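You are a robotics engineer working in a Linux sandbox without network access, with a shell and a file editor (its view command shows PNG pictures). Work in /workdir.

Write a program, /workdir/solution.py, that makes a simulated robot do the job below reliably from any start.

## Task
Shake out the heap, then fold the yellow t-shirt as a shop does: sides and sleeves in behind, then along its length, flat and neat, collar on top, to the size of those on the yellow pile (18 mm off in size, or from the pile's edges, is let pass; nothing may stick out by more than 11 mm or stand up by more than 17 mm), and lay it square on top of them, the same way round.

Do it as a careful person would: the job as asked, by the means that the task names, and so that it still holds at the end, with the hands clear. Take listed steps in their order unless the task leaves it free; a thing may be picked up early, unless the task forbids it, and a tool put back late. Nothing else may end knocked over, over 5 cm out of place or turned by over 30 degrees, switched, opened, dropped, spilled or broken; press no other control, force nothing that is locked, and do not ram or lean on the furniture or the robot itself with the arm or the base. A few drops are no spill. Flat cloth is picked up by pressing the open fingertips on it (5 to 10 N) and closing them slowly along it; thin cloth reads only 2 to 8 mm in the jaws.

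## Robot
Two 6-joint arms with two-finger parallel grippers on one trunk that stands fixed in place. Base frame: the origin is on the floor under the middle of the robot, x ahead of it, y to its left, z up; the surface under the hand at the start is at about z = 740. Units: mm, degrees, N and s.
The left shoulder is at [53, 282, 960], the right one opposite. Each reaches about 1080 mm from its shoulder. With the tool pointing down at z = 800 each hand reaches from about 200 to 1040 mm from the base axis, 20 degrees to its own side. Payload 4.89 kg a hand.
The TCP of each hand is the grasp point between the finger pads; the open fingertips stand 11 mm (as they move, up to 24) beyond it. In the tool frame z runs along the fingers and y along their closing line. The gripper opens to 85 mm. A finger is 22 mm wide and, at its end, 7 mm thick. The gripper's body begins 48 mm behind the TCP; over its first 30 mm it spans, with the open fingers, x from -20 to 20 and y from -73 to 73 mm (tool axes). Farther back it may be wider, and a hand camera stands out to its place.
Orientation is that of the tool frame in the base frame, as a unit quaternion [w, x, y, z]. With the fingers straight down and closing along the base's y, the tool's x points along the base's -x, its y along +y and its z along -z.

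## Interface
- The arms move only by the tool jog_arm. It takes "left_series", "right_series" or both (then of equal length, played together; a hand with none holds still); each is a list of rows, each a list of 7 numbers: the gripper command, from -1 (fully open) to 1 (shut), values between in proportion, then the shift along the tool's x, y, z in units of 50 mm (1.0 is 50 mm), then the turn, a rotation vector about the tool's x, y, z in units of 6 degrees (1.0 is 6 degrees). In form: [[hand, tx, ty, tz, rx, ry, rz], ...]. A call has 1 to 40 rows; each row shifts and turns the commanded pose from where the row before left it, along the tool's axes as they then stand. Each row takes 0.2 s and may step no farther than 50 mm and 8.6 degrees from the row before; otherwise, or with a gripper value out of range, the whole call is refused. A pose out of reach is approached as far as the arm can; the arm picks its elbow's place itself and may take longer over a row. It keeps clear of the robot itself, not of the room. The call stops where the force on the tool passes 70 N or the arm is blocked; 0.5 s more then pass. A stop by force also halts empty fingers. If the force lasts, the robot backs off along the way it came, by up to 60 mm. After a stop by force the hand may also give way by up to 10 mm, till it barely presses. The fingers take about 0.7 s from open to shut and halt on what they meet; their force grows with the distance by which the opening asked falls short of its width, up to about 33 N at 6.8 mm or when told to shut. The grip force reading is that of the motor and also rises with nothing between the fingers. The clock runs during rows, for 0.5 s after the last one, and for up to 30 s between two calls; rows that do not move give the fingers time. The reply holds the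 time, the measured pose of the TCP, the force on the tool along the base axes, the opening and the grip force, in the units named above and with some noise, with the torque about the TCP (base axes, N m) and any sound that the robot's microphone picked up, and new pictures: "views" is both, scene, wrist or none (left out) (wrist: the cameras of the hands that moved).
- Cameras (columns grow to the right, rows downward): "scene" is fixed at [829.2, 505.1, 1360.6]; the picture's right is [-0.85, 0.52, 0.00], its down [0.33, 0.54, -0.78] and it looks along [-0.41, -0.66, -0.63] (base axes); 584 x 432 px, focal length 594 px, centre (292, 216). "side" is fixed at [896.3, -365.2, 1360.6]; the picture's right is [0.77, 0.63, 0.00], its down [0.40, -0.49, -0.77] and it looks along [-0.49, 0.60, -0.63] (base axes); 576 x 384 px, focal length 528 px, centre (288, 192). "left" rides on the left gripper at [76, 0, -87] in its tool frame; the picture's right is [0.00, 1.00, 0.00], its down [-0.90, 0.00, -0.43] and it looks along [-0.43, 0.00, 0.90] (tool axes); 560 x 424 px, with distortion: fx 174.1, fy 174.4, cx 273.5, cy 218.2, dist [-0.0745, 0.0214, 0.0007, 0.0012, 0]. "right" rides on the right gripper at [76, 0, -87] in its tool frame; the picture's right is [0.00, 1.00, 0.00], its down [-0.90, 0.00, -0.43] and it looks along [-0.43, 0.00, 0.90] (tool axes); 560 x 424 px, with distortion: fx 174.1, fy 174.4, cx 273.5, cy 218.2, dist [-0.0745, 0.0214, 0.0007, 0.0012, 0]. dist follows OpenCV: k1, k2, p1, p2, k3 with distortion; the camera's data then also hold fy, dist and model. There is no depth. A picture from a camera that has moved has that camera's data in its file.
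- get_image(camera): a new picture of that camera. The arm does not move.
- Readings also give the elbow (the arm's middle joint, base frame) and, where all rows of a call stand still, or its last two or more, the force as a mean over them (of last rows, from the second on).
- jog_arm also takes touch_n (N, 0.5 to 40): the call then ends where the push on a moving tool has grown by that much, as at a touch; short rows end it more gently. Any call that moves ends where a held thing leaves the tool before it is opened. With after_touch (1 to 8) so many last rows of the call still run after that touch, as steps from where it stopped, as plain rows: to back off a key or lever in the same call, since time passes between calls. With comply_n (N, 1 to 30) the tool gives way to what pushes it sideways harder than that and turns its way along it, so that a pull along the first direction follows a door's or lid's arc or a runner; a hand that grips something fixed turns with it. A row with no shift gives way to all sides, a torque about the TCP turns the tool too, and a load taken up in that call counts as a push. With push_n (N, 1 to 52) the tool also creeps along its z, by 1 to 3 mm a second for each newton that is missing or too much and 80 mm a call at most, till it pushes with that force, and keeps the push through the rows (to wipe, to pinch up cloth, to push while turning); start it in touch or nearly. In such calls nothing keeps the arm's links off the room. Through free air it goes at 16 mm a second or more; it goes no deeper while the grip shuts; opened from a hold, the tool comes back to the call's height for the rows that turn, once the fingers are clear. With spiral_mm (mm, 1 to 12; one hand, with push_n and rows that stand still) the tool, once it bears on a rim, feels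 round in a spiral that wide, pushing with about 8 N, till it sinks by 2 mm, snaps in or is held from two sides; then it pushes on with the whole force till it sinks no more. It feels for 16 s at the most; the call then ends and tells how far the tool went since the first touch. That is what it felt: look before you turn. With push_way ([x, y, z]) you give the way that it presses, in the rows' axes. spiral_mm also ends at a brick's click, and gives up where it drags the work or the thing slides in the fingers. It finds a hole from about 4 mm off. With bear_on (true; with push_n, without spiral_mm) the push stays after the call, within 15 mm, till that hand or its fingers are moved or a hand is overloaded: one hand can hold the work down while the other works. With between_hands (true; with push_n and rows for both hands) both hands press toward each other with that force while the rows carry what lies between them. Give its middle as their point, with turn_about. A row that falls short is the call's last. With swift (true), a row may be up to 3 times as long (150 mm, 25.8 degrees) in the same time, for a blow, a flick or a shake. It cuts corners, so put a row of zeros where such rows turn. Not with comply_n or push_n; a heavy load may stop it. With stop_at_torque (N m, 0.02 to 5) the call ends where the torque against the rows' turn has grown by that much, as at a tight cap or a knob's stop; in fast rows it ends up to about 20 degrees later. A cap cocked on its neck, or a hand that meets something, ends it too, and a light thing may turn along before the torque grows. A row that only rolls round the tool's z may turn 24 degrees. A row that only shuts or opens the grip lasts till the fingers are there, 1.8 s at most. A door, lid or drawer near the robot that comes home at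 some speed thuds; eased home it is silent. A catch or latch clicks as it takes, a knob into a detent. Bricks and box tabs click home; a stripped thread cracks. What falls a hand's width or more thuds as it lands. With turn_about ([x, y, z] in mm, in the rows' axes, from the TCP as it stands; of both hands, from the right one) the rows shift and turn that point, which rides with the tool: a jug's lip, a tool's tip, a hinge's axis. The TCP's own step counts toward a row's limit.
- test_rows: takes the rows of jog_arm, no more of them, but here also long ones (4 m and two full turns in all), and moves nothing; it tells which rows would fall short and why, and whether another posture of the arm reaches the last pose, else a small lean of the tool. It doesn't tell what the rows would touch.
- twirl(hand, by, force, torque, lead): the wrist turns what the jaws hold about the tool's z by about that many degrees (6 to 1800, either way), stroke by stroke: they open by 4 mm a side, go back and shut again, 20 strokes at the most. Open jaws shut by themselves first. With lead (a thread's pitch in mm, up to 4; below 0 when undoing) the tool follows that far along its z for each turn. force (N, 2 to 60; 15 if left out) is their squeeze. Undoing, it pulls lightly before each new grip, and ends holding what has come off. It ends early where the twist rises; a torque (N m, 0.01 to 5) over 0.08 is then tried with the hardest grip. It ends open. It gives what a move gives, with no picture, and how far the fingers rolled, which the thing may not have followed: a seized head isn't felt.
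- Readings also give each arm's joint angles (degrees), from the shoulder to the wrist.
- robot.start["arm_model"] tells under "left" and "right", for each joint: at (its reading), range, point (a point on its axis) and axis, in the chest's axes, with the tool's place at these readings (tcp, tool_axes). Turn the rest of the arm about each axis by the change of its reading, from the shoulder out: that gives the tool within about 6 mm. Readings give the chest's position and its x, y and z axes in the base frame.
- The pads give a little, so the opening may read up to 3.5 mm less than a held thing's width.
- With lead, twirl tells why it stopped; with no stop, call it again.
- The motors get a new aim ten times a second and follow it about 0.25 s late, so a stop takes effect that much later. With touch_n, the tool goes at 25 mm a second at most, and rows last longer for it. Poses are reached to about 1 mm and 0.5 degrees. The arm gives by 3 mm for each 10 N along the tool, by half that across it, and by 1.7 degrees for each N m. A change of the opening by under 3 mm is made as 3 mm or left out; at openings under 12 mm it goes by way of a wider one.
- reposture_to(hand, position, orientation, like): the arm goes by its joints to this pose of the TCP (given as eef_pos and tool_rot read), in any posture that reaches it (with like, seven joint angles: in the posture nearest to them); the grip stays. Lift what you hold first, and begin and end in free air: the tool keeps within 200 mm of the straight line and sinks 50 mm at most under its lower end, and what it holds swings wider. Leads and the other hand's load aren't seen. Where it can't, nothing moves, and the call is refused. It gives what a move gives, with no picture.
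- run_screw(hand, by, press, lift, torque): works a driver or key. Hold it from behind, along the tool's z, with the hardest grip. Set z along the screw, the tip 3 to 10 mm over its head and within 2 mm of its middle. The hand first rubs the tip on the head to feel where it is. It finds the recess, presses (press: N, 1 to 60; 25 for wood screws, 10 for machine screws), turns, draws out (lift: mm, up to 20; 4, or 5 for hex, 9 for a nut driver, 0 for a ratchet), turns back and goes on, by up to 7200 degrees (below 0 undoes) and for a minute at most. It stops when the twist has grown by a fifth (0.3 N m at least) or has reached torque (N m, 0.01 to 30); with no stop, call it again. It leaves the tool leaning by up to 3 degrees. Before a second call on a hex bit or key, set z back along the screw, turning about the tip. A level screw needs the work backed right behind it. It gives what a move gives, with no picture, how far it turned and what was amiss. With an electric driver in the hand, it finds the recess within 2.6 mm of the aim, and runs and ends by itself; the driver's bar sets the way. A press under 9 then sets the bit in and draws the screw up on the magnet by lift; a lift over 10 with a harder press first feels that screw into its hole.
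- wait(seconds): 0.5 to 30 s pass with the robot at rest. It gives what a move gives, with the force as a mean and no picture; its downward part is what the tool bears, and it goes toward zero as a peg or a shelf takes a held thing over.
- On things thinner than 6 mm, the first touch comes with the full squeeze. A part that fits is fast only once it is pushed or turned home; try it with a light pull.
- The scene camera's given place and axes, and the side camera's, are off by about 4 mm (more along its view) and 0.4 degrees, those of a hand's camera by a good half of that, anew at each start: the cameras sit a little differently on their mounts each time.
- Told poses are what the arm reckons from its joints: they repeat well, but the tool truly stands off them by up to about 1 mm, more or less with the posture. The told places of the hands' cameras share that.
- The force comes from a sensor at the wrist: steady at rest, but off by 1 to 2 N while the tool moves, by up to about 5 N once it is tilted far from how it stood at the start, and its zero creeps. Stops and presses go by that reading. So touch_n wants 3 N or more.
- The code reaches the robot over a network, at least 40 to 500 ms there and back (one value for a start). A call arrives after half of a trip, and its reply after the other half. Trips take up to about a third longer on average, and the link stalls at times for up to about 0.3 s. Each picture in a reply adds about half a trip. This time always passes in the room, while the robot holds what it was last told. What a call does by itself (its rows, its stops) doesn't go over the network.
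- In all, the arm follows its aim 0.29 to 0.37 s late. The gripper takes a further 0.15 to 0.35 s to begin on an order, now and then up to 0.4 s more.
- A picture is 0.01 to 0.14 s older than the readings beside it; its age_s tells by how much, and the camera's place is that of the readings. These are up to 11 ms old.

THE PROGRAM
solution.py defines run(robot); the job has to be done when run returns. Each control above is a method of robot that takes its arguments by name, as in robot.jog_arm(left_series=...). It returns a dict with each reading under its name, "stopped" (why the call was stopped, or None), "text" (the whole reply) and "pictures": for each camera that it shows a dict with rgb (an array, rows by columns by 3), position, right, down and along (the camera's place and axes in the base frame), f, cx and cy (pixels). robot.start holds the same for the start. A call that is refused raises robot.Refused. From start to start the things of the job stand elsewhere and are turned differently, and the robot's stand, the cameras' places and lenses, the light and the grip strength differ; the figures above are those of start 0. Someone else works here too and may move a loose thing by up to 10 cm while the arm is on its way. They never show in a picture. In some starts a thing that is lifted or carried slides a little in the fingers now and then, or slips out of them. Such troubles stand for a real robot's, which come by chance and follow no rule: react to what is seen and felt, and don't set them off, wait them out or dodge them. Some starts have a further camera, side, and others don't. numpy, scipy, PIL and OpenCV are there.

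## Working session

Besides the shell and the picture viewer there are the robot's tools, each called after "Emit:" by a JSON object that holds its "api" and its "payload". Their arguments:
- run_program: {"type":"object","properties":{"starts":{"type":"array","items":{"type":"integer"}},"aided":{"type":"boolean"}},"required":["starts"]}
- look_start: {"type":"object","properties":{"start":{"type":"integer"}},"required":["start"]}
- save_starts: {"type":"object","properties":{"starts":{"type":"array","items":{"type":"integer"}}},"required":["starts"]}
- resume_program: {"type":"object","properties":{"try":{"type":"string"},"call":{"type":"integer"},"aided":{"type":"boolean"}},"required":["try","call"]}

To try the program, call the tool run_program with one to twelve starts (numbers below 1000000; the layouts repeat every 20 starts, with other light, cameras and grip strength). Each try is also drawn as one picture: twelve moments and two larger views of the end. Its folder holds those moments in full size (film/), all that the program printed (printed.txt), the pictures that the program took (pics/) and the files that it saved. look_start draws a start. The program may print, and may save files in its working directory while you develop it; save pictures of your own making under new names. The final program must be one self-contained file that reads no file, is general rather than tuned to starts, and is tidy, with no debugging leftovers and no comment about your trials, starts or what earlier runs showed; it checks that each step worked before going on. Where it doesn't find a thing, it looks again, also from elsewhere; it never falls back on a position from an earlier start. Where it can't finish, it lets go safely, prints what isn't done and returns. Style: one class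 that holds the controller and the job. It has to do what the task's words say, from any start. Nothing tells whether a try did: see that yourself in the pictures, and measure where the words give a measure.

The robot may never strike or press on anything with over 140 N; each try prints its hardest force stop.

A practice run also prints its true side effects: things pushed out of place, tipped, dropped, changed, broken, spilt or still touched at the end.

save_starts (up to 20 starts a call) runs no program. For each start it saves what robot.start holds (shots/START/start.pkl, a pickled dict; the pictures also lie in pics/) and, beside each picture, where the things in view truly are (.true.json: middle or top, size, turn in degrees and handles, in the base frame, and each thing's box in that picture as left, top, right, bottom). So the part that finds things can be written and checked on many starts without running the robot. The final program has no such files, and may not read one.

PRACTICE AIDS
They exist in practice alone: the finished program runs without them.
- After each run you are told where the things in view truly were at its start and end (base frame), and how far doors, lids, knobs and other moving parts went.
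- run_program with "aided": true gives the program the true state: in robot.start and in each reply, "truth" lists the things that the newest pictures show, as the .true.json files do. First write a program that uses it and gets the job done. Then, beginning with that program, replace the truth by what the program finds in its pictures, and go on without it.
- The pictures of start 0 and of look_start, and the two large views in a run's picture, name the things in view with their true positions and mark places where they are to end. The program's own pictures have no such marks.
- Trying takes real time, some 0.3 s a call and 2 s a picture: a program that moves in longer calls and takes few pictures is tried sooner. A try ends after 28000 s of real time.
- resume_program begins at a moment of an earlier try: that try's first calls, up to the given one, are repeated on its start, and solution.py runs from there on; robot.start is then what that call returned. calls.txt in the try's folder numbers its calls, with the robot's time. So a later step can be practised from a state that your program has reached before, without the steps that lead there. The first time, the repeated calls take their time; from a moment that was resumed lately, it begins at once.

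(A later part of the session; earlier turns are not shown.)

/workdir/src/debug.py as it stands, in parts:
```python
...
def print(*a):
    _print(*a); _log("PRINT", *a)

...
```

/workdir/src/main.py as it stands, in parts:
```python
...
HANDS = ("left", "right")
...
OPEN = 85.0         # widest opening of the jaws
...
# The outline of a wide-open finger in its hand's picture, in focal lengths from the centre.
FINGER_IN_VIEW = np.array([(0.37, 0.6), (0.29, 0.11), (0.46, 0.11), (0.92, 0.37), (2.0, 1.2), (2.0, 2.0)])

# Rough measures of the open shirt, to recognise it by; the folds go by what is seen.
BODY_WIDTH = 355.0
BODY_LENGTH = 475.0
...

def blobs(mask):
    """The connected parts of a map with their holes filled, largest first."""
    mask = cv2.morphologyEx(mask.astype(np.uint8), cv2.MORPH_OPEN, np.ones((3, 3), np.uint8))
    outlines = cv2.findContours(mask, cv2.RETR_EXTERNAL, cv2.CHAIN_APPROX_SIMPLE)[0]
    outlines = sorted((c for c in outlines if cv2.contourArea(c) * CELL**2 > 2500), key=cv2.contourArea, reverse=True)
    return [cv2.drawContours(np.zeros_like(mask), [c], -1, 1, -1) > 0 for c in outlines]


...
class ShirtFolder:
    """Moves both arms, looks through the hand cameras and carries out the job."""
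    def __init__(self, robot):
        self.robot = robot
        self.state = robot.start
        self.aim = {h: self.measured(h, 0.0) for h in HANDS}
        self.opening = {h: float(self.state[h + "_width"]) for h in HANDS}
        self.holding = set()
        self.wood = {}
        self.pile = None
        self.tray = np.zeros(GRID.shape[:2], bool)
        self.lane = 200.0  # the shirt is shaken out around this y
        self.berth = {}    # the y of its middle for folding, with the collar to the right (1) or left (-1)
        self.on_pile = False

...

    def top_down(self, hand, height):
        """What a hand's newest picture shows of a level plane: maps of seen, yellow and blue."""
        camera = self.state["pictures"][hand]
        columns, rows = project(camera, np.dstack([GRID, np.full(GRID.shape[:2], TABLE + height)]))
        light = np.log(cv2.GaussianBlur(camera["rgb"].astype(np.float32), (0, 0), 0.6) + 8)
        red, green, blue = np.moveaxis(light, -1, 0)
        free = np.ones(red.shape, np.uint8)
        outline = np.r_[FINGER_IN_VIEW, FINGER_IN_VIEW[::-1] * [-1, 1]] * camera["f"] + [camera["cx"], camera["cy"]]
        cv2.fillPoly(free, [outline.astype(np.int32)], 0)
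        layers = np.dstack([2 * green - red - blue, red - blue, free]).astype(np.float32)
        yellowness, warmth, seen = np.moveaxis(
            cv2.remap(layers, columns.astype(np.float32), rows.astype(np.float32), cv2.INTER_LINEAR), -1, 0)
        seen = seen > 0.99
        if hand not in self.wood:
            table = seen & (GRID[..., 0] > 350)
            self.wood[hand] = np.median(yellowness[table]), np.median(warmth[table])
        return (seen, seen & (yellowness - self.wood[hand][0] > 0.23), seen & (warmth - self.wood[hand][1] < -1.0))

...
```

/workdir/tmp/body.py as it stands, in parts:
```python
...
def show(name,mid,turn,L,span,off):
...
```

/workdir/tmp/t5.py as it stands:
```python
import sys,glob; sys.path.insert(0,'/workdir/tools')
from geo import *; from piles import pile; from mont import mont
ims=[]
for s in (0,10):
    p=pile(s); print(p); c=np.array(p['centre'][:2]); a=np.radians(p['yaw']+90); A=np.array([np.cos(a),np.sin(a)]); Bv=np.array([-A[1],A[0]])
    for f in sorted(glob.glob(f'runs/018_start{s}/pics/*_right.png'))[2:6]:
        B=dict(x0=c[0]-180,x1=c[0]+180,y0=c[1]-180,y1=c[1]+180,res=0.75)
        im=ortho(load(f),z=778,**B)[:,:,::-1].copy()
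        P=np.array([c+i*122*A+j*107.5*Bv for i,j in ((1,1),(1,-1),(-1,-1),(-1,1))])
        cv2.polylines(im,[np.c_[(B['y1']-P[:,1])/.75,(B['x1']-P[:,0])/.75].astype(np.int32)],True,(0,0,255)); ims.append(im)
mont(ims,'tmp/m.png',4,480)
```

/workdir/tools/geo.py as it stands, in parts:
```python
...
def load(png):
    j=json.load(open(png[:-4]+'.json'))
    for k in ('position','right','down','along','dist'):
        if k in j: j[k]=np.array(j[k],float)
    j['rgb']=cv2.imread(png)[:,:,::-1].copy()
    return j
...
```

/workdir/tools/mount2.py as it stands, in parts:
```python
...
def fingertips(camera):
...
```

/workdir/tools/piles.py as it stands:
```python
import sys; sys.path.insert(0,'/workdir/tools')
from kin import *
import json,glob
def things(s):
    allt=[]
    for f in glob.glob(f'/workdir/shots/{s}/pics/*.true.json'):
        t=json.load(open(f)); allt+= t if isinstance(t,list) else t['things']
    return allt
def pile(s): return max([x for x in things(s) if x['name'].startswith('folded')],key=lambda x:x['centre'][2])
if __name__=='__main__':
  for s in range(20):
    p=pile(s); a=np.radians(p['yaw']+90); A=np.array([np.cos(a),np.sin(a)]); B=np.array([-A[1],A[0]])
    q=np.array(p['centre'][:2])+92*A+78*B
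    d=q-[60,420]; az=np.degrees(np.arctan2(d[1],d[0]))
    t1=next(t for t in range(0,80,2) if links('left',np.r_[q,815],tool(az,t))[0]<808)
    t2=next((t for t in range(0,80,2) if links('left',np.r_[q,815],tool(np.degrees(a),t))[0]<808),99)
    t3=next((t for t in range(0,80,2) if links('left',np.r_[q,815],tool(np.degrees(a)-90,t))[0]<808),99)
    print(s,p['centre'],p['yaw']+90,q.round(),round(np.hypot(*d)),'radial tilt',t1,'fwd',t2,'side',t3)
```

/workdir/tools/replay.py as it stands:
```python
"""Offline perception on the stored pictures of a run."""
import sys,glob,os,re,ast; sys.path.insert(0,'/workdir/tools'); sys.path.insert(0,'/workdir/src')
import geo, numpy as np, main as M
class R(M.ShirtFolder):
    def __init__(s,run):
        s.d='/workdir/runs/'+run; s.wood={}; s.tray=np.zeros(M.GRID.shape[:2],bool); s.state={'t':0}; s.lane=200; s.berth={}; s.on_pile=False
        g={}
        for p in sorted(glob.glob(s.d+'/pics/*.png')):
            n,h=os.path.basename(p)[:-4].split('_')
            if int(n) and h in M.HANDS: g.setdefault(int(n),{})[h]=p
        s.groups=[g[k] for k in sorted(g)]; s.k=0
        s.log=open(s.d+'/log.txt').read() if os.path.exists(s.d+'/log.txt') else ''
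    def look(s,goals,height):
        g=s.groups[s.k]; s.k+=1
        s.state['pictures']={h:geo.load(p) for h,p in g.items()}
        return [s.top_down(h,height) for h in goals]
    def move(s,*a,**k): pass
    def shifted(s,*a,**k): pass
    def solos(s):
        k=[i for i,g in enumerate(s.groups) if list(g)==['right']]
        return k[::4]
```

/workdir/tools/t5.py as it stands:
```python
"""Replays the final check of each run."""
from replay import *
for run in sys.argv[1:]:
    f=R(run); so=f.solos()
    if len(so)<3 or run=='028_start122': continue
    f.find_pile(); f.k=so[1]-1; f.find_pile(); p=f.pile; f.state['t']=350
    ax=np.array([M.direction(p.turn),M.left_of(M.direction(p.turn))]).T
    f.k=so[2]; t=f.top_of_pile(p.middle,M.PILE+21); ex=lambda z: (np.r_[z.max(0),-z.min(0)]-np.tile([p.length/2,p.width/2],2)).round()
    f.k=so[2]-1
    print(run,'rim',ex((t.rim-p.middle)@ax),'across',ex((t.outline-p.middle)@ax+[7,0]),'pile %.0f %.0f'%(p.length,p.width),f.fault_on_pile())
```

```bash
cd /workdir; python - <<'E'
s=open('src/main.py').read()
s=s.replace('''(2.0, 1.2), (2.0, 2.0)])
''','''(2.0, 1.2), (2.0, 2.0)])
# The point midway between the ends of the wide-open fingers, in the axes of a well-mounted camera.
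FINGERTIPS = np.array([0.0, 18.7, 122.8])
''',1)
s=s.replace('''def blobs(mask):
''','''def mount_offset(camera):
    """How far a hand's camera sits from its told place (right, down, along), by where the dark fingertips show."""
    light = cv2.GaussianBlur(np.log(camera["rgb"].max(axis=2) + np.float32(8)), (0, 0), 0.7)

    def patch(x, y):
        columns, rows = np.meshgrid(camera["cx"] + camera["f"] * x, camera["cy"] + camera["f"] * y)
        return cv2.remap(light, columns.astype(np.float32), rows.astype(np.float32), cv2.INTER_LINEAR)

    def darkens_at(places, values):
        return np.average(places[3:-3], weights=np.maximum(values[:-6] - values[6:], 1e-3)**4)

    xs, ys = np.arange(0.27, 0.42, 0.002), np.arange(0.08, 0.22, 0.002)
    pads = [darkens_at(side * xs, patch(side * xs, np.linspace(0.21, 0.26, 9)).mean(0)) for side in (-1, 1)]
    ends = [darkens_at(ys, patch(pad * np.linspace(1.06, 1.1, 4), ys).mean(1)) for pad in pads]
    return FINGERTIPS - OPEN / np.ptp(pads) * np.array([np.mean(pads), np.mean(ends), 1])


def blobs(mask):
''',1)
s=s.replace('''        self.wood = {}
''','''        self.wood = {}
        self.mounts = {h: [] for h in HANDS}
''',1)
s=s.replace('''    def top_down(self, hand, height):
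        """What a hand's newest picture shows of a level plane: maps of seen, yellow and blue."""
        camera = self.state["pictures"][hand]
''','''    def camera(self, hand):
        """A hand's newest picture, with the camera's place corrected by all the sightings of its fingertips."""
        told = self.state["pictures"][hand]
        self.mounts[hand].append(mount_offset(told))
        offset = np.clip(np.median(self.mounts[hand], axis=0), -7, 7)
        return {**told, "position": told["position"] + offset @ [told[axis] for axis in ("right", "down", "along")]}

    def top_down(self, hand, height):
        """What a hand's newest picture shows of a level plane: maps of seen, yellow and blue."""
        camera = self.camera(hand)
''',1)
open('src/main.py','w').write(s)
t=open('tools/replay.py').read()
t=t.replace("s.wood={};","s.wood={}; s.mounts={h:[] for h in M.HANDS};")
open('tools/replay.py','w').write(t)
E
cd tools && python mount.py 027 028 029 030 | cut -c1-100; python - <<'E'
import pickle, numpy as np
a=pickle.load(open('/workdir/tmp/mount.pkl','rb'))
np.set_printoptions(precision=2,suppress=True,linewidth=150)
print(a.mean(0),a.std(0)); print(np.corrcoef(a.T))
E
```

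```text
027_start100  mid 0.0024 half 0.3408 top 0.1380 0.1400 err [-1.5  1.4] 0.1 L238 W211 | left mid -0.0
027_start101  mid 0.0009 half 0.3389 top 0.1400 0.1420 err [ 1.2 -0.1] 0.3 L237 W209 | left mid -0.0
027_start102  mid 0.0031 half 0.3354 top 0.1460 0.1460 err [0.2 0.1] 0.3 L237 W209 | left mid -0.006
027_start104  mid 0.0034 half 0.3509 top 0.1320 0.1320 err [-1.6  0.3] -1.2 L238 W210 | left mid -0.
027_start105  mid -0.0067 half 0.3572 top 0.1620 0.1640 err [ 1.1 -0.3] -1.0 L237 W210 | left mid -0
027_start106  mid 0.0063 half 0.3548 top 0.1520 0.1520 err [-0.7 -0.6] 0.8 L237 W212 | left mid -0.0
027_start107  mid -0.0045 half 0.3495 top 0.1300 0.1360 err [0.9 2.3] -0.9 L238 W210 | left mid 0.00
027_start111  mid -0.0055 half 0.3430 top 0.1580 0.1620 err [-0.5  0.7] -0.3 L236 W209 | left mid 0.
027_start112  mid -0.0086 half 0.3396 top 0.1460 0.1440 err [ 0.  -0.4] -0.2 L237 W210 | left mid -0
027_start113  mid 0.0037 half 0.3501 top 0.1260 0.1320 err [-2.2  2.6] 0.2 L238 W211 | left mid 0.00
027_start114  mid 0.0004 half 0.3427 top 0.1400 0.1460 err [0.5 0.5] 0.1 L238 W209 | left mid -0.021
027_start117  mid -0.0113 half 0.3520 top 0.1580 0.1580 err [1.  2.3] 0.1 L237 W210 | left mid -0.01
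028_start122  mid 0.0004 half 0.3550 top 0.1300 0.1440 err [0.2 1.6] 0.3 L238 W210 | left mid 0.0057
028_start123  mid -0.0078 half 0.3545 top 0.1700 0.1700 err [ 0.6 -0.5] 0.6 L236 W208 | left mid 0.0
028_start124  mid 0.0056 half 0.3501 top 0.1740 0.1740 err [-0.3 -0.8] -1.0 L236 W208 | left mid 0.0
028_start128  mid -0.0117 half 0.3376 top 0.1300 0.1320 err [-0.2  0.6] 0.3 L238 W212 | left mid -0.
028_start129  mid -0.0231 half 0.3463 top 0.1420 0.1460 err [ 0.  -0.3] 0.5 L238 W209 | left mid 0.0
028_start130  mid -0.0052 half 0.3445 top 0.1500 0.1560 err [-2.1 -0.2] 0.7 L236 W211 | left mid 0.0
028_start131  mid 0.0097 half 0.3598 top 0.1520 0.1540 err [-1.4  0.1] -0.3 L238 W211 | left mid -0.
028_start134  mid 0.0110 half 0.3438 top 0.1560 0.1540 err [-1.8  0.2] 0.9 L236 W209 | left mid 0.00
028_start135  mid -0.0272 half 0.3537 top 0.1480 0.1520 err [-2.3  0.3] -0.8 L236 W210 | left mid -0
028_start136  mid 0.0153 half 0.3437 top 0.1460 0.1480 err [-0.7  0.1] 0.1 L238 W210 | left mid -0.0
028_start138  mid 0.0101 half 0.3414 top 0.1420 0.1440 err [0.1 0.6] -0.7 L238 W210 | left mid -0.00
028_start139  mid -0.0100 half 0.3463 top 0.1520 0.1520 err [-0.2  1.7] 0.6 L237 W210 | left mid 0.0
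029_start140  mid 0.0004 half 0.3403 top 0.1320 0.1360 err [-1.3  1.8] -0.0 L238 W210 | left mid 0.0
029_start141  mid -0.0145 half 0.3442 top 0.1480 0.1460 err [ 2.1 -0.2] 0.9 L238 W209 | left mid 0.0
029_start142  mid 0.0039 half 0.3515 top 0.1560 0.1580 err [-0.9  1.4] 0.8 L238 W210 | left mid -0.0
029_start143  mid -0.0179 half 0.3400 top 0.1300 0.1320 err [-0.9  1. ] 0.3 L238 W209 | left mid 0.0
029_start144  mid 0.0063 half 0.3534 top 0.1580 0.1620 err [-0.9  1.9] -0.6 L237 W209 | left mid 0.0
029_start145  mid 0.0152 half 0.3607 top 0.1500 0.1640 err [-0.5  0.7] -1.4 L236 W210 | left mid -0.
029_start146  mid -0.0177 half 0.3497 top 0.1660 0.1700 err [-1.1 -1. ] 1.2 L235 W210 | left mid -0.
029_start147  mid -0.0028 half 0.3504 top 0.1440 0.1460 err [1.4 1.3] -0.6 L238 W210 | left mid 0.00
029_start148  mid -0.0013 half 0.3535 top 0.1820 0.1820 err [ 2.  -0.4] 0.9 L237 W210 | left mid 0.0
029_start149  mid -0.0043 half 0.3346 top 0.1460 0.1460 err [-2.4  1.6] 0.2 L238 W210 | left mid -0.
029_start150  mid 0.0051 half 0.3511 top 0.1740 0.1740 err [0.7 0.6] 1.5 L236 W210 | left mid -0.002
029_start151  mid 0.0026 half 0.3410 top 0.1340 0.1340 err [-0.9  1.5] -0.3 L238 W211 | left mid 0.0
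030_start152  mid -0.0032 half 0.3564 top 0.1540 0.1540 err [-1.2 -0.3] -0.6 L238 W210 | left mid -0
030_start153  mid -0.0054 half 0.3326 top 0.1440 0.1460 err [-1.2  0.9] -0.0 L237 W210 | left mid -0
030_start154  mid -0.0181 half 0.3531 top 0.1440 0.1520 err [-0.1  0.4] 0.5 L238 W209 | left mid -0.
030_start155  mid 0.0145 half 0.3454 top 0.1380 0.1400 err [-1.1 -1. ] -0.5 L238 W210 | left mid -0.
030_start156  mid -0.0179 half 0.3483 top 0.1540 0.1600 err [-0.1 -0.1] 0.1 L236 W209 | left mid -0.
030_start157  mid 0.0186 half 0.3453 top 0.1420 0.1460 err [-1.8  3. ] 0.0 L236 W210 | left mid 0.00
030_start158  mid 0.0375 half 0.3504 top 0.1540 0.1600 err [-2.1  1.5] 0.4 L237 W210 | left mid 0.00
030_start159  mid 0.0119 half 0.3381 top 0.1440 0.1440 err [-0.1  3.8] 0.6 L237 W210 | left mid 0.00
030_start160  mid 0.0061 half 0.3383 top 0.1420 0.1440 err [-1.3 -0.6] 0.1 L238 W210 | left mid -0.0
030_start162  mid 0.0187 half 0.3569 top 0.1620 0.1620 err [1.1 0.4] 1.0 L237 W209 | left mid -0.010
030_start167  mid -0.0030 half 0.3421 top 0.1300 0.1340 err [ 0.  -0.2] -0.3 L238 W209 | left mid -0
030_start171  mid -0.0123 half 0.3536 top 0.1820 0.1840 err [-0.7  1.8] -0.2 L236 W209 | left mid 0.
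[ -0.     0.35   0.15  -0.44   0.67   0.07 237.17 209.85] [0.01 0.01 0.01 1.12 1.09 0.64 0.82 0.83]
[[ 1.    0.06 -0.   -0.2   0.19 -0.05  0.11  0.11]
 [ 0.06  1.    0.5   0.14 -0.1  -0.16 -0.23 -0.09]
 [-0.    0.5   1.    0.23 -0.25  0.21 -0.69 -0.35]
 [-0.2   0.14  0.23  1.   -0.16  0.13  0.04 -0.27]
 [ 0.19 -0.1  -0.25 -0.16  1.   -0.05  0.18  0.08]
 [-0.05 -0.16  0.21  0.13 -0.05  1.   -0.16  0.03]
 [ 0.11 -0.23 -0.69  0.04  0.18 -0.16  1.    0.28]
 [ 0.11 -0.09 -0.35 -0.27  0.08  0.03  0.28  1.  ]]
```

```bash
cd /workdir/tools && python lays.py 029 030; cat sides.py packets.py; cat dry2.py | head -50; cat fake.py | head -80
```

```text
029_start140  [ 452. -317.] t -12 rim [10. 16. 18. 17.] across [ 7. 11. 10. 16.] rect [-4. -2.] 3.9 L250 W228 logo [9. 6.]
029_start141  [ 466. -292.] t -23 rim [ 9.  1.  6. 13.] across [-2. -1. -3. 13.] rect [-0. -6.] -1.0 L229 W217 logo [34. -7.]
029_start142  [ 606. -212.] t -20 rim [10.  0.  9. 13.] across [ 2. -3.  0.  9.] rect [-1. -6.] -3.2 L236 W208 logo [ 22. -12.]
029_start143  [ 591. -294.] t -21 rim [ 7. -2. 10. 20.] across [-3. -5.  1. 10.] rect [-3. -7.] -0.7 L231 W214 logo [ 21. -21.]
029_start143  [ 587. -292.] t -20 rim [ 7. -3. 10. 14.] across [-2. -3.  2. 14.] rect [-2. -7.] -1.0 L233 W217 logo [ 19. -15.]
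029_start144  [ 563. -410.] t   6 rim [10.  2. 13.  5.] across [ 3.  1.  6. -0.] rect [-1.  1.] 0.0 L243 W210 logo [29. -4.]
029_start145  [ 536. -289.] t   9 rim [ 6.  2.  8. 16.] across [-3.  2.  2. 10.] rect [-2. -4.] -2.2 L234 W218 logo [24. -8.]
029_start146  [ 561. -320.] t  22 rim [ 9.  2. 10.  7.] across [-2.  2.  0.  3.] rect [-1.  0.] -1.2 L231 W214 logo [21. -6.]
029_start147  [ 488. -302.] t -15 rim [11. 18. 10. 13.] across [ 5. 16.  2.  9.] rect [0. 3.] 1.4 L239 W228 logo [22. -2.]
029_start148  [ 563. -364.] t  26 rim [14.  2.  5. 10.] across [-4.  2. -3.  4.] rect [ 1. -4.] -4.7 L230 W209 logo [28. -7.]
029_start149  [ 510. -318.] t -12 rim [ 5.  4. 16. 22.] across [-0.  3.  9. 17.] rect [-5. -6.] -0.4 L243 W223 logo [  8. -17.]
029_start149  [ 511. -318.] t -12 rim [-7. -4. 16.  7.] across [-10.  -5.   8.   6.] rect [-9. -6.] 1.0 L235 W210 logo [  7. -20.]
029_start150  [ 589. -331.] t  21 rim [12.  3.  7. 10.] across [ 2.  3. -4.  8.] rect [ 2. -2.] -0.6 L231 W221 logo [20.  2.]
029_start151  [ 435. -335.] t  16 rim [-8.  3. 21. 13.] across [-9.  1. 13. 13.] rect [-11.  -7.] 0.8 L237 W219 logo [  7. -16.]
029_start151  [ 431. -336.] t  16 rim [-2.  2. 19. 13.] across [-4. -1. 12. 11.] rect [-9. -7.] 0.0 L239 W215 logo [  4. -15.]
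030_start152  [ 508. -353.] t  13 rim [ 8. -2. 14.  8.] across [ 1. -5.  5.  3.] rect [-2. -4.] 0.1 L241 W207 logo [ 23. -12.]
030_start153  [ 561. -199.] t  -8 rim [-2. -3. 13.  5.] across [-4. -6.  5.  1.] rect [-5. -4.] -0.2 L236 W203 logo [  8. -11.]
030_start154  [ 558. -215.] t -21 rim [ 7. -1.  9.  9.] across [-2. -7.  1.  9.] rect [-1. -6.] -2.9 L236 W208 logo [ 23. -17.]
030_start155  [ 455. -291.] t   1 rim [ 2.  3. 11.  8.] across [-3. -1.  4.  6.] rect [-5. -1.] 6.2 L232 W203 logo [ 12. -14.]
030_start156  [ 598. -388.] t -12 rim [13. 12.  4.  0.] across [ 3.  6. -3. -4.] rect [2. 5.] 0.2 L232 W208 logo [28.  3.]
030_start157  [ 463. -265.] t   7 rim [ 4. -2. 14.  7.] across [-2. -1.  8.  3.] rect [-4. -0.] -2.7 L241 W205 logo [17. -0.]
030_start158  [ 515. -235.] t  10 rim [ 4. 12. 14.  2.] across [  3.   9.   6. -12.] rect [-2. 10.] 0.7 L242 W204 logo [11.  1.]
030_start158  [ 515. -235.] t  10 rim [12. 14. 14.  2.] across [  6.  10.   6. -10.] rect [-0.  9.] -2.7 L248 W203 logo [18. 17.]
030_start159  [ 618. -321.] t -12 rim [9. 0. 8. 1.] across [ 0. -0.  1. -3.] rect [-0.  2.] -0.4 L237 W205 logo [26. -4.]
030_start160  [ 451. -319.] t -12 rim [-1. -2. 11. 12.] across [-5. -3.  3. 11.] rect [-4. -6.] -1.5 L235 W215 logo [  9. -17.]
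030_start162  [ 608. -213.] t -19 rim [11.  5.  7.  1.] across [ 1.  4. -1. -2.] rect [1. 4.] -0.7 L235 W208 logo [24. -2.]
030_start167  [ 487. -304.] t -15 rim [ 5. -4. 14. 12.] across [ -2. -10.   6.   9.] rect [ -4. -10.] -0.3 L238 W209 logo [ 17. -18.]
030_start171  [ 435. -334.] t  16 rim [ 9. 11. 10.  9.] across [-5.  1.  2.  6.] rect [-2. -3.] 1.4 L229 W212 logo [28. -9.]
"""Errors of the two side folds against their aim, after the first and after the second fold."""
from replay import *
S=[]
for d in sorted(sum([glob.glob('/workdir/runs/%s_start*'%b) for b in sys.argv[1:]],[])):
    run=os.path.basename(d); f=R(run); so=f.solos()
    try: f.find_pile()
    except Exception as e: continue
    for k,k2 in zip(so[1:],so[2:]):
        z=lambda k: geo.load(f.groups[k]['right'])['position'][2]>740+M.PILE+152+24+87+8
        if z(k) or not z(k2) or k2-k>8: continue
        try:
            H={h:0 for h in M.HANDS}; f.k=k-5
            s0=f.look_for_shirt(H); body=f.find_body(s0); flat=f.measure_flat(s0,body)
            if body.fit<0.88: print(run,'skip'); continue
            f.k=k-3; s1=f.look_for_shirt(H); s2=f.look_for_shirt(H,12.0); W=f.pile.width
            a=flat.ahead; c=flat.collar@a; m=flat.collar@M.left_of(a)
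            e=lambda s,lo,hi:(M.edges(s.points,a,c+lo,c+hi)-m)*[-1,1]-W/2
            one=[e(s1,lo,hi)[1] for lo,hi in ((60,200),(380,440))]; two=[e(s2,lo,hi) for lo,hi in ((60,200),(380,440))]
            row=[np.sign(a[1]),one[0],two[0][1],two[0][0],one[1],two[1][1],two[1][0],W]; S.append(row)
            print(run.ljust(13),np.round(row))
        except Exception as e: print(run,repr(e))
S=np.array(S); np.set_printoptions(precision=2,suppress=True,linewidth=150)
for s in (1,-1): print(s,S[S[:,0]==s].mean(0),S[S[:,0]==s].std(0))
for s in (1,-1): S[S[:,0]==s]-=S[S[:,0]==s].mean(0)
print(np.corrcoef(S[:,1:].T))
"""usage: packets.py out run... : the strip and the packet on the table, from both hands"""
from replay import *
import cv2
rows=[]
for run in sys.argv[2:]:
    f=R(run); so=f.solos()
    names=re.findall(r"\] (?:< (find_shirt|look_at_folded|measure_pile|fault_on_pile)|> (take_by_far_corners|take_off_pile))",f.log)
    pk=[ast.literal_eval(x) for x in re.findall(r"< measure_packet (\{.*?\})",f.log)]
    for k in so[1:]:
        # packet look comes right after the four pile views; the strip look right before the pile pair
        if k+4>=len(f.groups): continue
        a,b=f.groups[k-2],f.groups[k+4]
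        if len(a)<2 or len(b)<2: continue
        cl=geo.load(b['left']); 
        if cl['position'][2]>740+250+24+87+30: continue
        mid=(np.array(cl['position'])+geo.load(b['right'])['position'])[:2]/2+[6,0]
        B=dict(x0=mid[0]-150,x1=mid[0]+150,y0=mid[1]-170,y1=mid[1]+170,res=1.0)
        ims=[geo.ortho(geo.load(b[h]),z=752,**B)[:,:,::-1] for h in M.HANDS]
        ca=geo.load(a['left']); m2=(np.array(ca['position'])+geo.load(a['right'])['position'])[:2]/2+[6,0]
        B=dict(x0=mid[0]-150,x1=mid[0]+150,y0=m2[1]-280,y1=m2[1]+280,res=1.0)
        ims=[geo.ortho(ca,z=748,**B)[:,:,::-1]]+ims
        im=np.hstack([x[:299] for x in ims]).copy(); cv2.putText(im,run,(3,14),0,0.5,(255,255,255),1); rows.append(im)
W=max(r.shape[1] for r in rows)
cv2.imwrite(sys.argv[1],np.vstack([np.pad(r,((0,2),(0,W-r.shape[1]),(0,0))) for r in rows]))
import sys,time; sys.path.insert(0,'/workdir/tools')
from fake import *
import main as M
from main import *
HALF=np.array([(177,0),(177,280),(205,270),(260,350),(150,435),(60,482),(0,468)],float)
def poly(P,blue=False):
    m=np.zeros(GRID.shape[:2],np.uint8); cv2.fillPoly(m,[np.rint((np.array(P,float)-CORNER)[:,::-1]/CELL).astype(np.int32)],1); m=m>0
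    return SimpleNamespace(mask=m,points=GRID[m],blue=m&blue,openness=m.sum()*4/179000)
def flat(hem,turn,blue=False,half=HALF):
    P=np.r_[half,half[::-1]*[-1,1]]; up=direction(turn)
    return poly(np.array(hem)+P[:,1:]*up+P[:,:1]*left_of(up),blue)
def closest(poses):
    S={h:arm_shape(h,poses[h])[1] for h in HANDS}; sh=np.linspace(0,1,24)[:,None]; best=(1e9,)
    for i,(a,b,r) in enumerate(S['left']):
        for j,(c,d,s) in enumerate(S['right']):
            D=np.linalg.norm((a+sh*(b-a))[:,None]-(c+sh*(d-c)),axis=2).min()-r-s
            if D<best[0]: best=(round(D),i,j)
    return best
f=ShirtFolder(Fake(10))
_p=ShirtFolder.pinch
def pinch(self,spots,*a,**k):
    print('   pinch',{h:in_reach(h,p).round().tolist() for h,p in spots.items()}); return _p(self,spots,*a,**k)
ShirtFolder.pinch=pinch
om=ShirtFolder.move
def mv(self,*legs,**k):
    path,_=self.plan(legs); r=min(map(room_at,path))
    if r<20: print('  room %.0f'%r,closest(min(path,key=room_at)),[ {h:p.round().tolist() for h,p in l.items()} for l in legs][-1])
    om(self,*legs,**k)
ShirtFolder.move=mv
ShirtFolder.look=lambda self,goals,height=6: (self.move(goals),[])[1]
cur=[None]
ShirtFolder.look_for_shirt=lambda self,goals,height=6: (self.look(goals),cur[0])[1]
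def step(name,fn):
    t=f.robot.t; c=time.process_time(); print('==',name)
    try: r=fn()
    except RuntimeError as e: print('  ERR',e); r=None
    print('   %.0f s, cpu %.1f'%(f.robot.t-t,time.process_time()-c), r if isinstance(r,bool) else ''); f.holding=set(); return r
_fo=ShirtFolder.arch
def arch(self,goals,height,tilt,lean,stroke):
    self.last=(tilt,lean); return _fo(self,goals,height,tilt,lean,stroke)
ShirtFolder.arch=arch
def set_pile(s):
    from piles import pile
    p=pile(s); f.pile=SimpleNamespace(middle=np.array(p['centre'][:2]),turn=p['yaw']+90,length=238,width=210)
    u=direction(f.pile.turn); d=GRID-f.pile.middle; f.keep_off((abs(d@u)<133)&(abs(d@left_of(u))<121)); f.clear=f.berth[1]-238
if __name__=='__main__':
  for s in map(int,sys.argv[1:] or (16,11)):
    set_pile(s); clear,lane=f.clear,f.lane; print('################ layout',s,'clear',clear,'lane',lane)
    heap=poly([(511,206),(571,55),(718,72),(637,240)]); cur[0]=poly([(380,130),(880,100),(600,250)]); f.find_shirt()
    ends=step('far',lambda:f.take_by_far_corners(heap))
"""Kinematic stand-in for the robot: checks rows, reach and joint limits, draws a given outline."""
import sys,pickle; sys.path.insert(0,'/workdir/tools'); sys.path.insert(0,'/workdir/src')
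import numpy as np, kin
from scipy.spatial.transform import Rotation as Rot
class Fake:
    class Refused(Exception): pass
    def __init__(s,start=0,verbose=True):
        s.start=pickle.load(open(f'/workdir/shots/{start}/start.pkl','rb')); s.st=dict(s.start); s.t=0; s.verbose=verbose
        s.q={h:np.array(s.start[h+'_joint angles'])[kin.IDX] for h in ('left','right')}
    def jog_arm(s,**k):
        for h in ('left','right'):
            rows=k.get(h+'_series')
            if rows is None: continue
            assert 1<=len(rows)<=40
            p=np.array(s.st[h+'_eef_pos'],float); w,x,y,z=s.st[h+'_tool_rot']; R=Rot.from_quat([x,y,z,w]).as_matrix(); m=3 if k.get('swift') else 1
            worst=0;jump=0
            for r in rows:
                r=np.array(r,float); assert abs(r[0])<=1 and np.linalg.norm(r[1:4])<=m and np.linalg.norm(r[4:])*6<=8.6*m,r
                p=p+R@r[1:4]*50; R=R@Rot.from_rotvec(r[4:]*6,degrees=True).as_matrix()
                q,e=kin.ik(h,p,R,s.q[h]); worst=max(worst,e); jump=max(jump,abs(q-s.q[h]).max()); s.q[h]=q
            if worst>2 or jump>25*m: print('  !!',h,'ik err %.0f jump %.0f'%(worst,jump),p.round(),s.q[h].round())
            x,y,z,w=Rot.from_matrix(R).as_quat(); s.st[h+'_eef_pos']=p.tolist(); s.st[h+'_tool_rot']=[w,x,y,z]
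            s.st[h+'_width']=max(6,(1-rows[-1][0])*42.5); n=len(rows)
        s.t+=n*0.2+1.0; s.st['t']=s.t; s.st['stopped']=None
        return dict(s.st)
```

```bash
cd /workdir; python - <<'E'
s=open('src/main.py').read()
s=s.replace('np.log(camera["rgb"].max(axis=2) + np.float32(8))','np.log(camera["rgb"].max(axis=2).astype(np.float32) + 8)')
open('src/main.py','w').write(s)
E
diff dev/main_v11.py src/main.py; awk 'length>120' src/main.py; python - <<'E'
import sys,pickle,time; sys.path.insert(0,'/workdir/src')
import numpy as np, main as M
for s in (0,5,13):
    st=pickle.load(open(f'/workdir/shots/{s}/start.pkl','rb'))
    class Rb: start=st
    f=M.ShirtFolder(Rb)
    for h in M.HANDS:
        t=time.time(); c=f.camera(h); print(s,h,type(st['pictures'][h]['position']).__name__,np.round(f.mounts[h][0],1),np.round(c['position']-np.array(st['pictures'][h]['position']),1),'%.3f s'%(time.time()-t))
        v=f.top_down(h,6.0)
# a blank picture must not break it
c=dict(st['pictures']['left']); c['rgb']=np.zeros_like(c['rgb']); print(M.mount_offset(c))
E
cd tools; python t5.py 030_start15{2,3,4,5,6,7,9} 030_start16{0,2,7} 030_start171 029_start140 029_start147; cd ..; cp src/main.py dev/main_v12.py; cp src/main.py solution.py
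```

```text
30a31,32
> # The point midway between the ends of the wide-open fingers, in the axes of a well-mounted camera.
> FINGERTIPS = np.array([0.0, 18.7, 122.8])
150a153,169
> def mount_offset(camera):
>     """How far a hand's camera sits from its told place (right, down, along), by where the dark fingertips show."""
>     light = cv2.GaussianBlur(np.log(camera["rgb"].max(axis=2).astype(np.float32) + 8), (0, 0), 0.7)
> 
>     def patch(x, y):
>         columns, rows = np.meshgrid(camera["cx"] + camera["f"] * x, camera["cy"] + camera["f"] * y)
>         return cv2.remap(light, columns.astype(np.float32), rows.astype(np.float32), cv2.INTER_LINEAR)
> 
>     def darkens_at(places, values):
>         return np.average(places[3:-3], weights=np.maximum(values[:-6] - values[6:], 1e-3)**4)
> 
>     xs, ys = np.arange(0.27, 0.42, 0.002), np.arange(0.08, 0.22, 0.002)
>     pads = [darkens_at(side * xs, patch(side * xs, np.linspace(0.21, 0.26, 9)).mean(0)) for side in (-1, 1)]
>     ends = [darkens_at(ys, patch(pad * np.linspace(1.06, 1.1, 4), ys).mean(1)) for pad in pads]
>     return FINGERTIPS - OPEN / np.ptp(pads) * np.array([np.mean(pads), np.mean(ends), 1])
> 
> 
209a229
>         self.mounts = {h: [] for h in HANDS}
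405a426,432
>     def camera(self, hand):
>         """A hand's newest picture, with the camera's place corrected by all the sightings of its fingertips."""
>         told = self.state["pictures"][hand]
>         self.mounts[hand].append(mount_offset(told))
>         offset = np.clip(np.median(self.mounts[hand], axis=0), -7, 7)
>         return {**told, "position": told["position"] + offset @ [told[axis] for axis in ("right", "down", "along")]}
> 
408c435
<         camera = self.state["pictures"][hand]
---
>         camera = self.camera(hand)
0 left ndarray [ 0.2 -1.8 -0.9] [-2.   0.2 -0. ] 0.008 s
0 right ndarray [-0.5 -2.3  0.4] [-2.  -0.5 -1.3] 0.008 s
5 left ndarray [-0.4 -0.7 -1.5] [-1.2 -0.4  1.1] 0.007 s
5 right ndarray [0.2 0.4 3.6] [ 1.9  0.2 -3.1] 0.007 s
13 left ndarray [-1.8 -0.2 -2.1] [-1.1 -1.8  1.8] 0.007 s
13 right ndarray [0.  2.4 3.7] [ 3.8  0.  -2.3] 0.007 s
[ 0.          0.29156977 -0.74651163]
030_start152 rim [ 8. -2. 14.  8.] across [ 1. -5.  5.  3.] pile 238 211 None
030_start153 rim [-2. -3. 13.  5.] across [-4. -6.  5.  1.] pile 238 210 None
030_start154 rim [ 7. -1.  9.  9.] across [-2. -7.  1.  9.] pile 238 210 None
030_start155 rim [ 2.  3. 11.  8.] across [-3. -1.  4.  6.] pile 236 210 the shirt does not lie square on the pile
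030_start156 rim [13. 12.  4.  0.] across [ 3.  6. -3. -4.] pile 236 209 None
030_start157 rim [ 4. -2. 14.  7.] across [-2. -1.  8.  3.] pile 236 210 None
030_start159 rim [9. 0. 8. 1.] across [ 0. -0.  1. -3.] pile 238 210 None
030_start160 rim [-1. -2. 11. 12.] across [-5. -3.  3. 11.] pile 238 210 None
030_start162 rim [11.  5.  7.  1.] across [ 1.  4. -1. -2.] pile 238 209 None
030_start167 rim [ 5. -4. 14. 12.] across [ -2. -10.   6.   9.] pile 238 209 None
030_start171 rim [ 9. 11. 10.  9.] across [-5.  1.  2.  6.] pile 236 209 None
029_start140 rim [10. 16. 18. 17.] across [ 7. 11. 10. 16.] pile 238 210 the shirt has spread beyond the size of the pile
029_start147 rim [11. 18. 10. 13.] across [ 5. 16.  2.  9.] pile 237 209 the shirt has spread beyond the size of the pile
```

Emit:
{"api": "run_program", "payload": {"starts": [180,181,183,184,185,186,188,189,190,193,195,198], "aided": false}}

```text
start 180: the program ran to its end; ended at 702 s after 178 calls; force stops 0; side effects: none; picture: runs/031_start180/film.png
truly, at the start (base frame, mm): yellow t-shirt middle [477.0, 110.0, 775.0], its own corners (two of the hem, then the upper outer ends) [[396.0, 115.0, 742.0], [472.0, 133.0, 741.0], [494.0, 12.0, 741.0], [416.0, 183.0, 744.0]], the middle of its top edge [568.0, 57.0, 741.0], 17% lying open; folded yellow t-shirt middle [452.0, -319.0, 775.0], turned -102.0 degrees; folded yellow t-shirt middle [462.0, -322.0, 754.0], turned -105.0 degrees; t-shirt tray middle [458.0, -317.0, 746.0], turned -103.0 degrees
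truly, at the end (base frame, mm): yellow t-shirt middle [439.0, -318.0, 798.0], its own corners (two of the hem, then the upper outer ends) [[530.0, -257.0, 789.0], [523.0, -375.0, 791.0], [483.0, -302.0, 792.0], [470.0, -365.0, 805.0]], the middle of its top edge [572.0, -343.0, 783.0], 29% lying open; folded yellow t-shirt middle [450.0, -319.0, 775.0], turned -102.0 degrees; folded yellow t-shirt middle [460.0, -322.0, 754.0], turned -105.0 degrees; t-shirt tray middle [458.0, -317.0, 746.0], turned -103.0 degrees
Setback: the cloth slipped from the right hand.
The shirt lies folded on the pile.

start 181: the program ran to its end; ended at 560 s after 149 calls; force stops 0; side effects: none; picture: runs/031_start181/film.png
truly, at the start (base frame, mm): yellow t-shirt middle [477.0, 60.0, 775.0], its own corners (two of the hem, then the upper outer ends) [[396.0, 65.0, 742.0], [472.0, 83.0, 741.0], [494.0, -38.0, 741.0], [416.0, 133.0, 744.0]], the middle of its top edge [568.0, 7.0, 741.0], 17% lying open; folded yellow t-shirt middle [464.0, -292.0, 775.0], turned -114.0 degrees; folded yellow t-shirt middle [474.0, -288.0, 754.0], turned -116.0 degrees; t-shirt tray middle [470.0, -292.0, 746.0], turned -115.0 degrees
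truly, at the end (base frame, mm): yellow t-shirt middle [458.0, -285.0, 796.0], its own corners (two of the hem, then the upper outer ends) [[568.0, -268.0, 791.0], [522.0, -350.0, 791.0], [525.0, -278.0, 801.0], [483.0, -325.0, 797.0]], the middle of its top edge [579.0, -337.0, 778.0], 30% lying open; folded yellow t-shirt middle [461.0, -291.0, 775.0], turned -114.0 degrees; folded yellow t-shirt middle [472.0, -287.0, 754.0], turned -116.0 degrees; t-shirt tray middle [470.0, -292.0, 746.0], turned -115.0 degrees
The shirt lies folded on the pile.

start 183: the program ran to its end; ended at 314 s after 85 calls; force stops 0; side effects: none; picture: runs/031_start183/film.png
truly, at the start (base frame, mm): yellow t-shirt middle [609.0, 40.0, 775.0], its own corners (two of the hem, then the upper outer ends) [[690.0, 35.0, 742.0], [614.0, 17.0, 741.0], [592.0, 138.0, 741.0], [670.0, -33.0, 744.0]], the middle of its top edge [518.0, 93.0, 741.0], 17% lying open; folded yellow t-shirt middle [591.0, -295.0, 775.0], turned -111.0 degrees; folded yellow t-shirt middle [601.0, -293.0, 754.0], turned -113.0 degrees; t-shirt tray middle [598.0, -295.0, 746.0], turned -112.0 degrees
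truly, at the end (base frame, mm): yellow t-shirt middle [578.0, -294.0, 796.0], its own corners (two of the hem, then the upper outer ends) [[705.0, -278.0, 793.0], [623.0, -368.0, 804.0], [609.0, -300.0, 799.0], [606.0, -329.0, 798.0]], the middle of its top edge [695.0, -348.0, 787.0], 29% lying open; folded yellow t-shirt middle [591.0, -295.0, 775.0], turned -111.0 degrees; folded yellow t-shirt middle [601.0, -293.0, 754.0], turned -113.0 degrees; t-shirt tray middle [597.0, -295.0, 746.0], turned -112.0 degrees
The shirt lies folded on the pile.

start 184: the program ran to its end; ended at 301 s after 80 calls; force stops 0; side effects: none; picture: runs/031_start184/film.png
truly, at the start (base frame, mm): yellow t-shirt middle [577.0, 60.0, 775.0], its own corners (two of the hem, then the upper outer ends) [[496.0, 65.0, 742.0], [572.0, 83.0, 741.0], [594.0, -38.0, 741.0], [516.0, 133.0, 744.0]], the middle of its top edge [668.0, 7.0, 741.0], 17% lying open; folded yellow t-shirt middle [563.0, -413.0, 775.0], turned -83.0 degrees; folded yellow t-shirt middle [576.0, -403.0, 754.0], turned -86.0 degrees; t-shirt tray middle [569.0, -409.0, 746.0], turned -85.0 degrees
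truly, at the end (base frame, mm): yellow t-shirt middle [557.0, -413.0, 795.0], its own corners (two of the hem, then the upper outer ends) [[647.0, -348.0, 787.0], [649.0, -459.0, 792.0], [598.0, -406.0, 791.0], [600.0, -437.0, 801.0]], the middle of its top edge [689.0, -396.0, 775.0], 31% lying open; folded yellow t-shirt middle [562.0, -413.0, 775.0], turned -83.0 degrees; folded yellow t-shirt middle [574.0, -403.0, 754.0], turned -86.0 degrees; t-shirt tray middle [569.0, -409.0, 746.0], turned -85.0 degrees
The shirt lies folded on the pile.

start 185: the program ran to its end; ended at 439 s after 125 calls; force stops 0; side effects: none; picture: runs/031_start185/film.png
truly, at the start (base frame, mm): yellow t-shirt middle [577.0, 160.0, 775.0], its own corners (two of the hem, then the upper outer ends) [[496.0, 165.0, 742.0], [572.0, 183.0, 741.0], [594.0, 62.0, 741.0], [516.0, 233.0, 744.0]], the middle of its top edge [668.0, 107.0, 741.0], 17% lying open; folded yellow t-shirt middle [536.0, -289.0, 775.0], turned -80.0 degrees; folded yellow t-shirt middle [547.0, -277.0, 754.0], turned -83.0 degrees; t-shirt tray middle [541.0, -286.0, 746.0], turned -82.0 degrees
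truly, at the end (base frame, mm): yellow t-shirt middle [525.0, -289.0, 796.0], its own corners (two of the hem, then the upper outer ends) [[619.0, -208.0, 793.0], [621.0, -340.0, 787.0], [561.0, -261.0, 794.0], [564.0, -305.0, 795.0]], the middle of its top edge [652.0, -266.0, 785.0], 30% lying open; folded yellow t-shirt middle [535.0, -290.0, 775.0], turned -80.0 degrees; folded yellow t-shirt middle [546.0, -277.0, 754.0], turned -83.0 degrees; t-shirt tray middle [541.0, -286.0, 746.0], turned -82.0 degrees
The shirt lies folded on the pile.

start 186: the program ran to its end; ended at 559 s after 148 calls; force stops 0; side effects: none; picture: runs/031_start186/film.png
truly, at the start (base frame, mm): yellow t-shirt middle [577.0, 60.0, 775.0], its own corners (two of the hem, then the upper outer ends) [[496.0, 65.0, 742.0], [572.0, 83.0, 741.0], [594.0, -38.0, 741.0], [516.0, 133.0, 744.0]], the middle of its top edge [668.0, 7.0, 741.0], 17% lying open; folded yellow t-shirt middle [562.0, -319.0, 775.0], turned -69.0 degrees; folded yellow t-shirt middle [571.0, -308.0, 754.0], turned -71.0 degrees; t-shirt tray middle [566.0, -315.0, 746.0], turned -70.0 degrees
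truly, at the end (base frame, mm): yellow t-shirt middle [552.0, -316.0, 796.0], its own corners (two of the hem, then the upper outer ends) [[635.0, -232.0, 792.0], [655.0, -326.0, 794.0], [586.0, -281.0, 792.0], [607.0, -335.0, 799.0]], the middle of its top edge [671.0, -267.0, 785.0], 29% lying open; folded yellow t-shirt middle [561.0, -320.0, 775.0], turned -69.0 degrees; folded yellow t-shirt middle [570.0, -308.0, 754.0], turned -71.0 degrees; t-shirt tray middle [566.0, -315.0, 746.0], turned -70.0 degrees
The shirt lies folded on the pile.

start 188: the program ran to its end; ended at 298 s after 81 calls; force stops 0; side effects: none; picture: runs/031_start188/film.png
truly, at the start (base frame, mm): yellow t-shirt middle [559.0, 40.0, 775.0], its own corners (two of the hem, then the upper outer ends) [[640.0, 35.0, 742.0], [564.0, 17.0, 741.0], [542.0, 138.0, 741.0], [620.0, -33.0, 744.0]], the middle of its top edge [468.0, 93.0, 741.0], 17% lying open; folded yellow t-shirt middle [561.0, -363.0, 775.0], turned -65.0 degrees; folded yellow t-shirt middle [568.0, -355.0, 754.0], turned -68.0 degrees; t-shirt tray middle [565.0, -358.0, 746.0], turned -66.0 degrees
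truly, at the end (base frame, mm): yellow t-shirt middle [552.0, -364.0, 796.0], its own corners (two of the hem, then the upper outer ends) [[607.0, -276.0, 791.0], [655.0, -376.0, 787.0], [575.0, -311.0, 799.0], [615.0, -376.0, 800.0]], the middle of its top edge [672.0, -311.0, 781.0], 30% lying open; folded yellow t-shirt middle [558.0, -364.0, 775.0], turned -64.0 degrees; folded yellow t-shirt middle [566.0, -356.0, 754.0], turned -67.0 degrees; t-shirt tray middle [565.0, -359.0, 746.0], turned -66.0 degrees
The shirt lies folded on the pile.

start 189: the program ran to its end; ended at 424 s after 111 calls; force stops 0; side effects: none; picture: runs/031_start189/film.png
truly, at the start (base frame, mm): yellow t-shirt middle [527.0, 60.0, 775.0], its own corners (two of the hem, then the upper outer ends) [[446.0, 65.0, 742.0], [522.0, 83.0, 741.0], [544.0, -38.0, 741.0], [466.0, 133.0, 744.0]], the middle of its top edge [618.0, 7.0, 741.0], 17% lying open; folded yellow t-shirt middle [512.0, -320.0, 775.0], turned -102.0 degrees; folded yellow t-shirt middle [522.0, -323.0, 754.0], turned -104.0 degrees; t-shirt tray middle [518.0, -319.0, 746.0], turned -103.0 degrees
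truly, at the end (base frame, mm): yellow t-shirt middle [510.0, -314.0, 796.0], its own corners (two of the hem, then the upper outer ends) [[605.0, -274.0, 788.0], [583.0, -397.0, 789.0], [566.0, -279.0, 797.0], [552.0, -359.0, 799.0]], the middle of its top edge [639.0, -342.0, 772.0], 29% lying open; folded yellow t-shirt middle [510.0, -320.0, 775.0], turned -102.0 degrees; folded yellow t-shirt middle [519.0, -323.0, 754.0], turned -104.0 degrees; t-shirt tray middle [518.0, -319.0, 746.0], turned -103.0 degrees
The shirt lies folded on the pile.

start 190: the program ran to its end; ended at 336 s after 90 calls; force stops 0; side effects: none; picture: runs/031_start190/film.png
truly, at the start (base frame, mm): yellow t-shirt middle [609.0, 40.0, 775.0], its own corners (two of the hem, then the upper outer ends) [[690.0, 36.0, 742.0], [614.0, 17.0, 741.0], [592.0, 138.0, 741.0], [670.0, -33.0, 744.0]], the middle of its top edge [518.0, 93.0, 741.0], 17% lying open; folded yellow t-shirt middle [588.0, -332.0, 775.0], turned -70.0 degrees; folded yellow t-shirt middle [597.0, -320.0, 754.0], turned -72.0 degrees; t-shirt tray middle [592.0, -328.0, 746.0], turned -71.0 degrees
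truly, at the end (base frame, mm): yellow t-shirt middle [579.0, -341.0, 797.0], its own corners (two of the hem, then the upper outer ends) [[636.0, -276.0, 796.0], [680.0, -349.0, 791.0], [626.0, -288.0, 794.0], [619.0, -365.0, 805.0]], the middle of its top edge [705.0, -300.0, 787.0], 29% lying open; folded yellow t-shirt middle [588.0, -332.0, 775.0], turned -70.0 degrees; folded yellow t-shirt middle [597.0, -320.0, 754.0], turned -72.0 degrees; t-shirt tray middle [592.0, -328.0, 746.0], turned -71.0 degrees
The shirt lies folded on the pile.

start 193: the program ran to its end; ended at 1444 s after 396 calls; force stops 1, the hardest at 86 N; side effects: none; picture: runs/031_start193/film.png
truly, at the start (base frame, mm): yellow t-shirt middle [559.0, 140.0, 775.0], its own corners (two of the hem, then the upper outer ends) [[640.0, 135.0, 742.0], [564.0, 117.0, 741.0], [542.0, 238.0, 741.0], [620.0, 67.0, 744.0]], the middle of its top edge [468.0, 193.0, 741.0], 17% lying open; folded yellow t-shirt middle [562.0, -200.0, 775.0], turned -98.0 degrees; folded yellow t-shirt middle [571.0, -204.0, 754.0], turned -101.0 degrees; t-shirt tray middle [567.0, -198.0, 746.0], turned -99.0 degrees
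truly, at the end (base frame, mm): yellow t-shirt middle [551.0, -192.0, 796.0], its own corners (two of the hem, then the upper outer ends) [[636.0, -132.0, 787.0], [628.0, -266.0, 791.0], [595.0, -167.0, 794.0], [595.0, -233.0, 798.0]], the middle of its top edge [686.0, -213.0, 779.0], 30% lying open; folded yellow t-shirt middle [559.0, -199.0, 775.0], turned -98.0 degrees; folded yellow t-shirt middle [568.0, -203.0, 754.0], turned -100.0 degrees; t-shirt tray middle [567.0, -198.0, 746.0], turned -99.0 degrees
Setback: the shirt is out of reach.
Setback: a move ended early (out of reach).
Setback while letting go: a move ended early (out of reach).
Setback: a move ended early (out of reach).
Setback: a move ended early (out of reach).
Setback while letting go: a move ended early (out of reach).
Setback: the shirt is out of reach.
Setback: the shirt is out of reach.
Setback: the shirt is out of reach.
Setback: a move ended early (out of reach).
Setback: a move ended early (stopped in row 20 (right hand): the force on the tool passed its limit at 86 N (the readings are from after the stop); the commanded pose is now the measured one).
Setback while letting go: a move ended early (out of reach).
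Setback: a move ended early (out of reach).
Setback: the shirt is out of reach.
Setback: the shirt is out of reach.
Setback: the shirt is out of reach.
Setback: the shirt is out of reach.
Setback: the hand pinched nothing.
The shirt lies folded on the pile.

start 195: the program ran to its end; ended at 296 s after 79 calls; force stops 0; side effects: none; picture: runs/031_start195/film.png
truly, at the start (base frame, mm): yellow t-shirt middle [459.0, 90.0, 775.0], its own corners (two of the hem, then the upper outer ends) [[540.0, 86.0, 742.0], [464.0, 67.0, 741.0], [442.0, 188.0, 741.0], [520.0, 17.0, 744.0]], the middle of its top edge [368.0, 143.0, 741.0], 17% lying open; folded yellow t-shirt middle [457.0, -290.0, 775.0], turned -88.0 degrees; folded yellow t-shirt middle [466.0, -285.0, 754.0], turned -91.0 degrees; t-shirt tray middle [463.0, -287.0, 746.0], turned -90.0 degrees
truly, at the end (base frame, mm): yellow t-shirt middle [452.0, -286.0, 795.0], its own corners (two of the hem, then the upper outer ends) [[560.0, -230.0, 790.0], [553.0, -313.0, 793.0], [503.0, -244.0, 796.0], [483.0, -325.0, 798.0]], the middle of its top edge [580.0, -279.0, 776.0], 29% lying open; folded yellow t-shirt middle [454.0, -290.0, 775.0], turned -88.0 degrees; folded yellow t-shirt middle [463.0, -285.0, 754.0], turned -91.0 degrees; t-shirt tray middle [462.0, -287.0, 746.0], turned -90.0 degrees
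The shirt lies folded on the pile.

start 198: the program ran to its end; ended at 313 s after 88 calls; force stops 0; side effects: none; picture: runs/031_start198/film.png
truly, at the start (base frame, mm): yellow t-shirt middle [527.0, 160.0, 775.0], its own corners (two of the hem, then the upper outer ends) [[446.0, 165.0, 742.0], [522.0, 183.0, 741.0], [544.0, 62.0, 741.0], [466.0, 233.0, 744.0]], the middle of its top edge [618.0, 107.0, 741.0], 17% lying open; folded yellow t-shirt middle [517.0, -237.0, 775.0], turned -80.0 degrees; folded yellow t-shirt middle [528.0, -224.0, 754.0], turned -82.0 degrees; t-shirt tray middle [522.0, -233.0, 746.0], turned -81.0 degrees
truly, at the end (base frame, mm): yellow t-shirt middle [504.0, -233.0, 795.0], its own corners (two of the hem, then the upper outer ends) [[606.0, -165.0, 790.0], [624.0, -269.0, 790.0], [539.0, -197.0, 791.0], [537.0, -246.0, 800.0]], the middle of its top edge [629.0, -214.0, 787.0], 30% lying open; folded yellow t-shirt middle [517.0, -237.0, 775.0], turned -80.0 degrees; folded yellow t-shirt middle [528.0, -224.0, 754.0], turned -82.0 degrees; t-shirt tray middle [522.0, -233.0, 746.0], turned -81.0 degrees
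The shirt lies folded on the pile.
```

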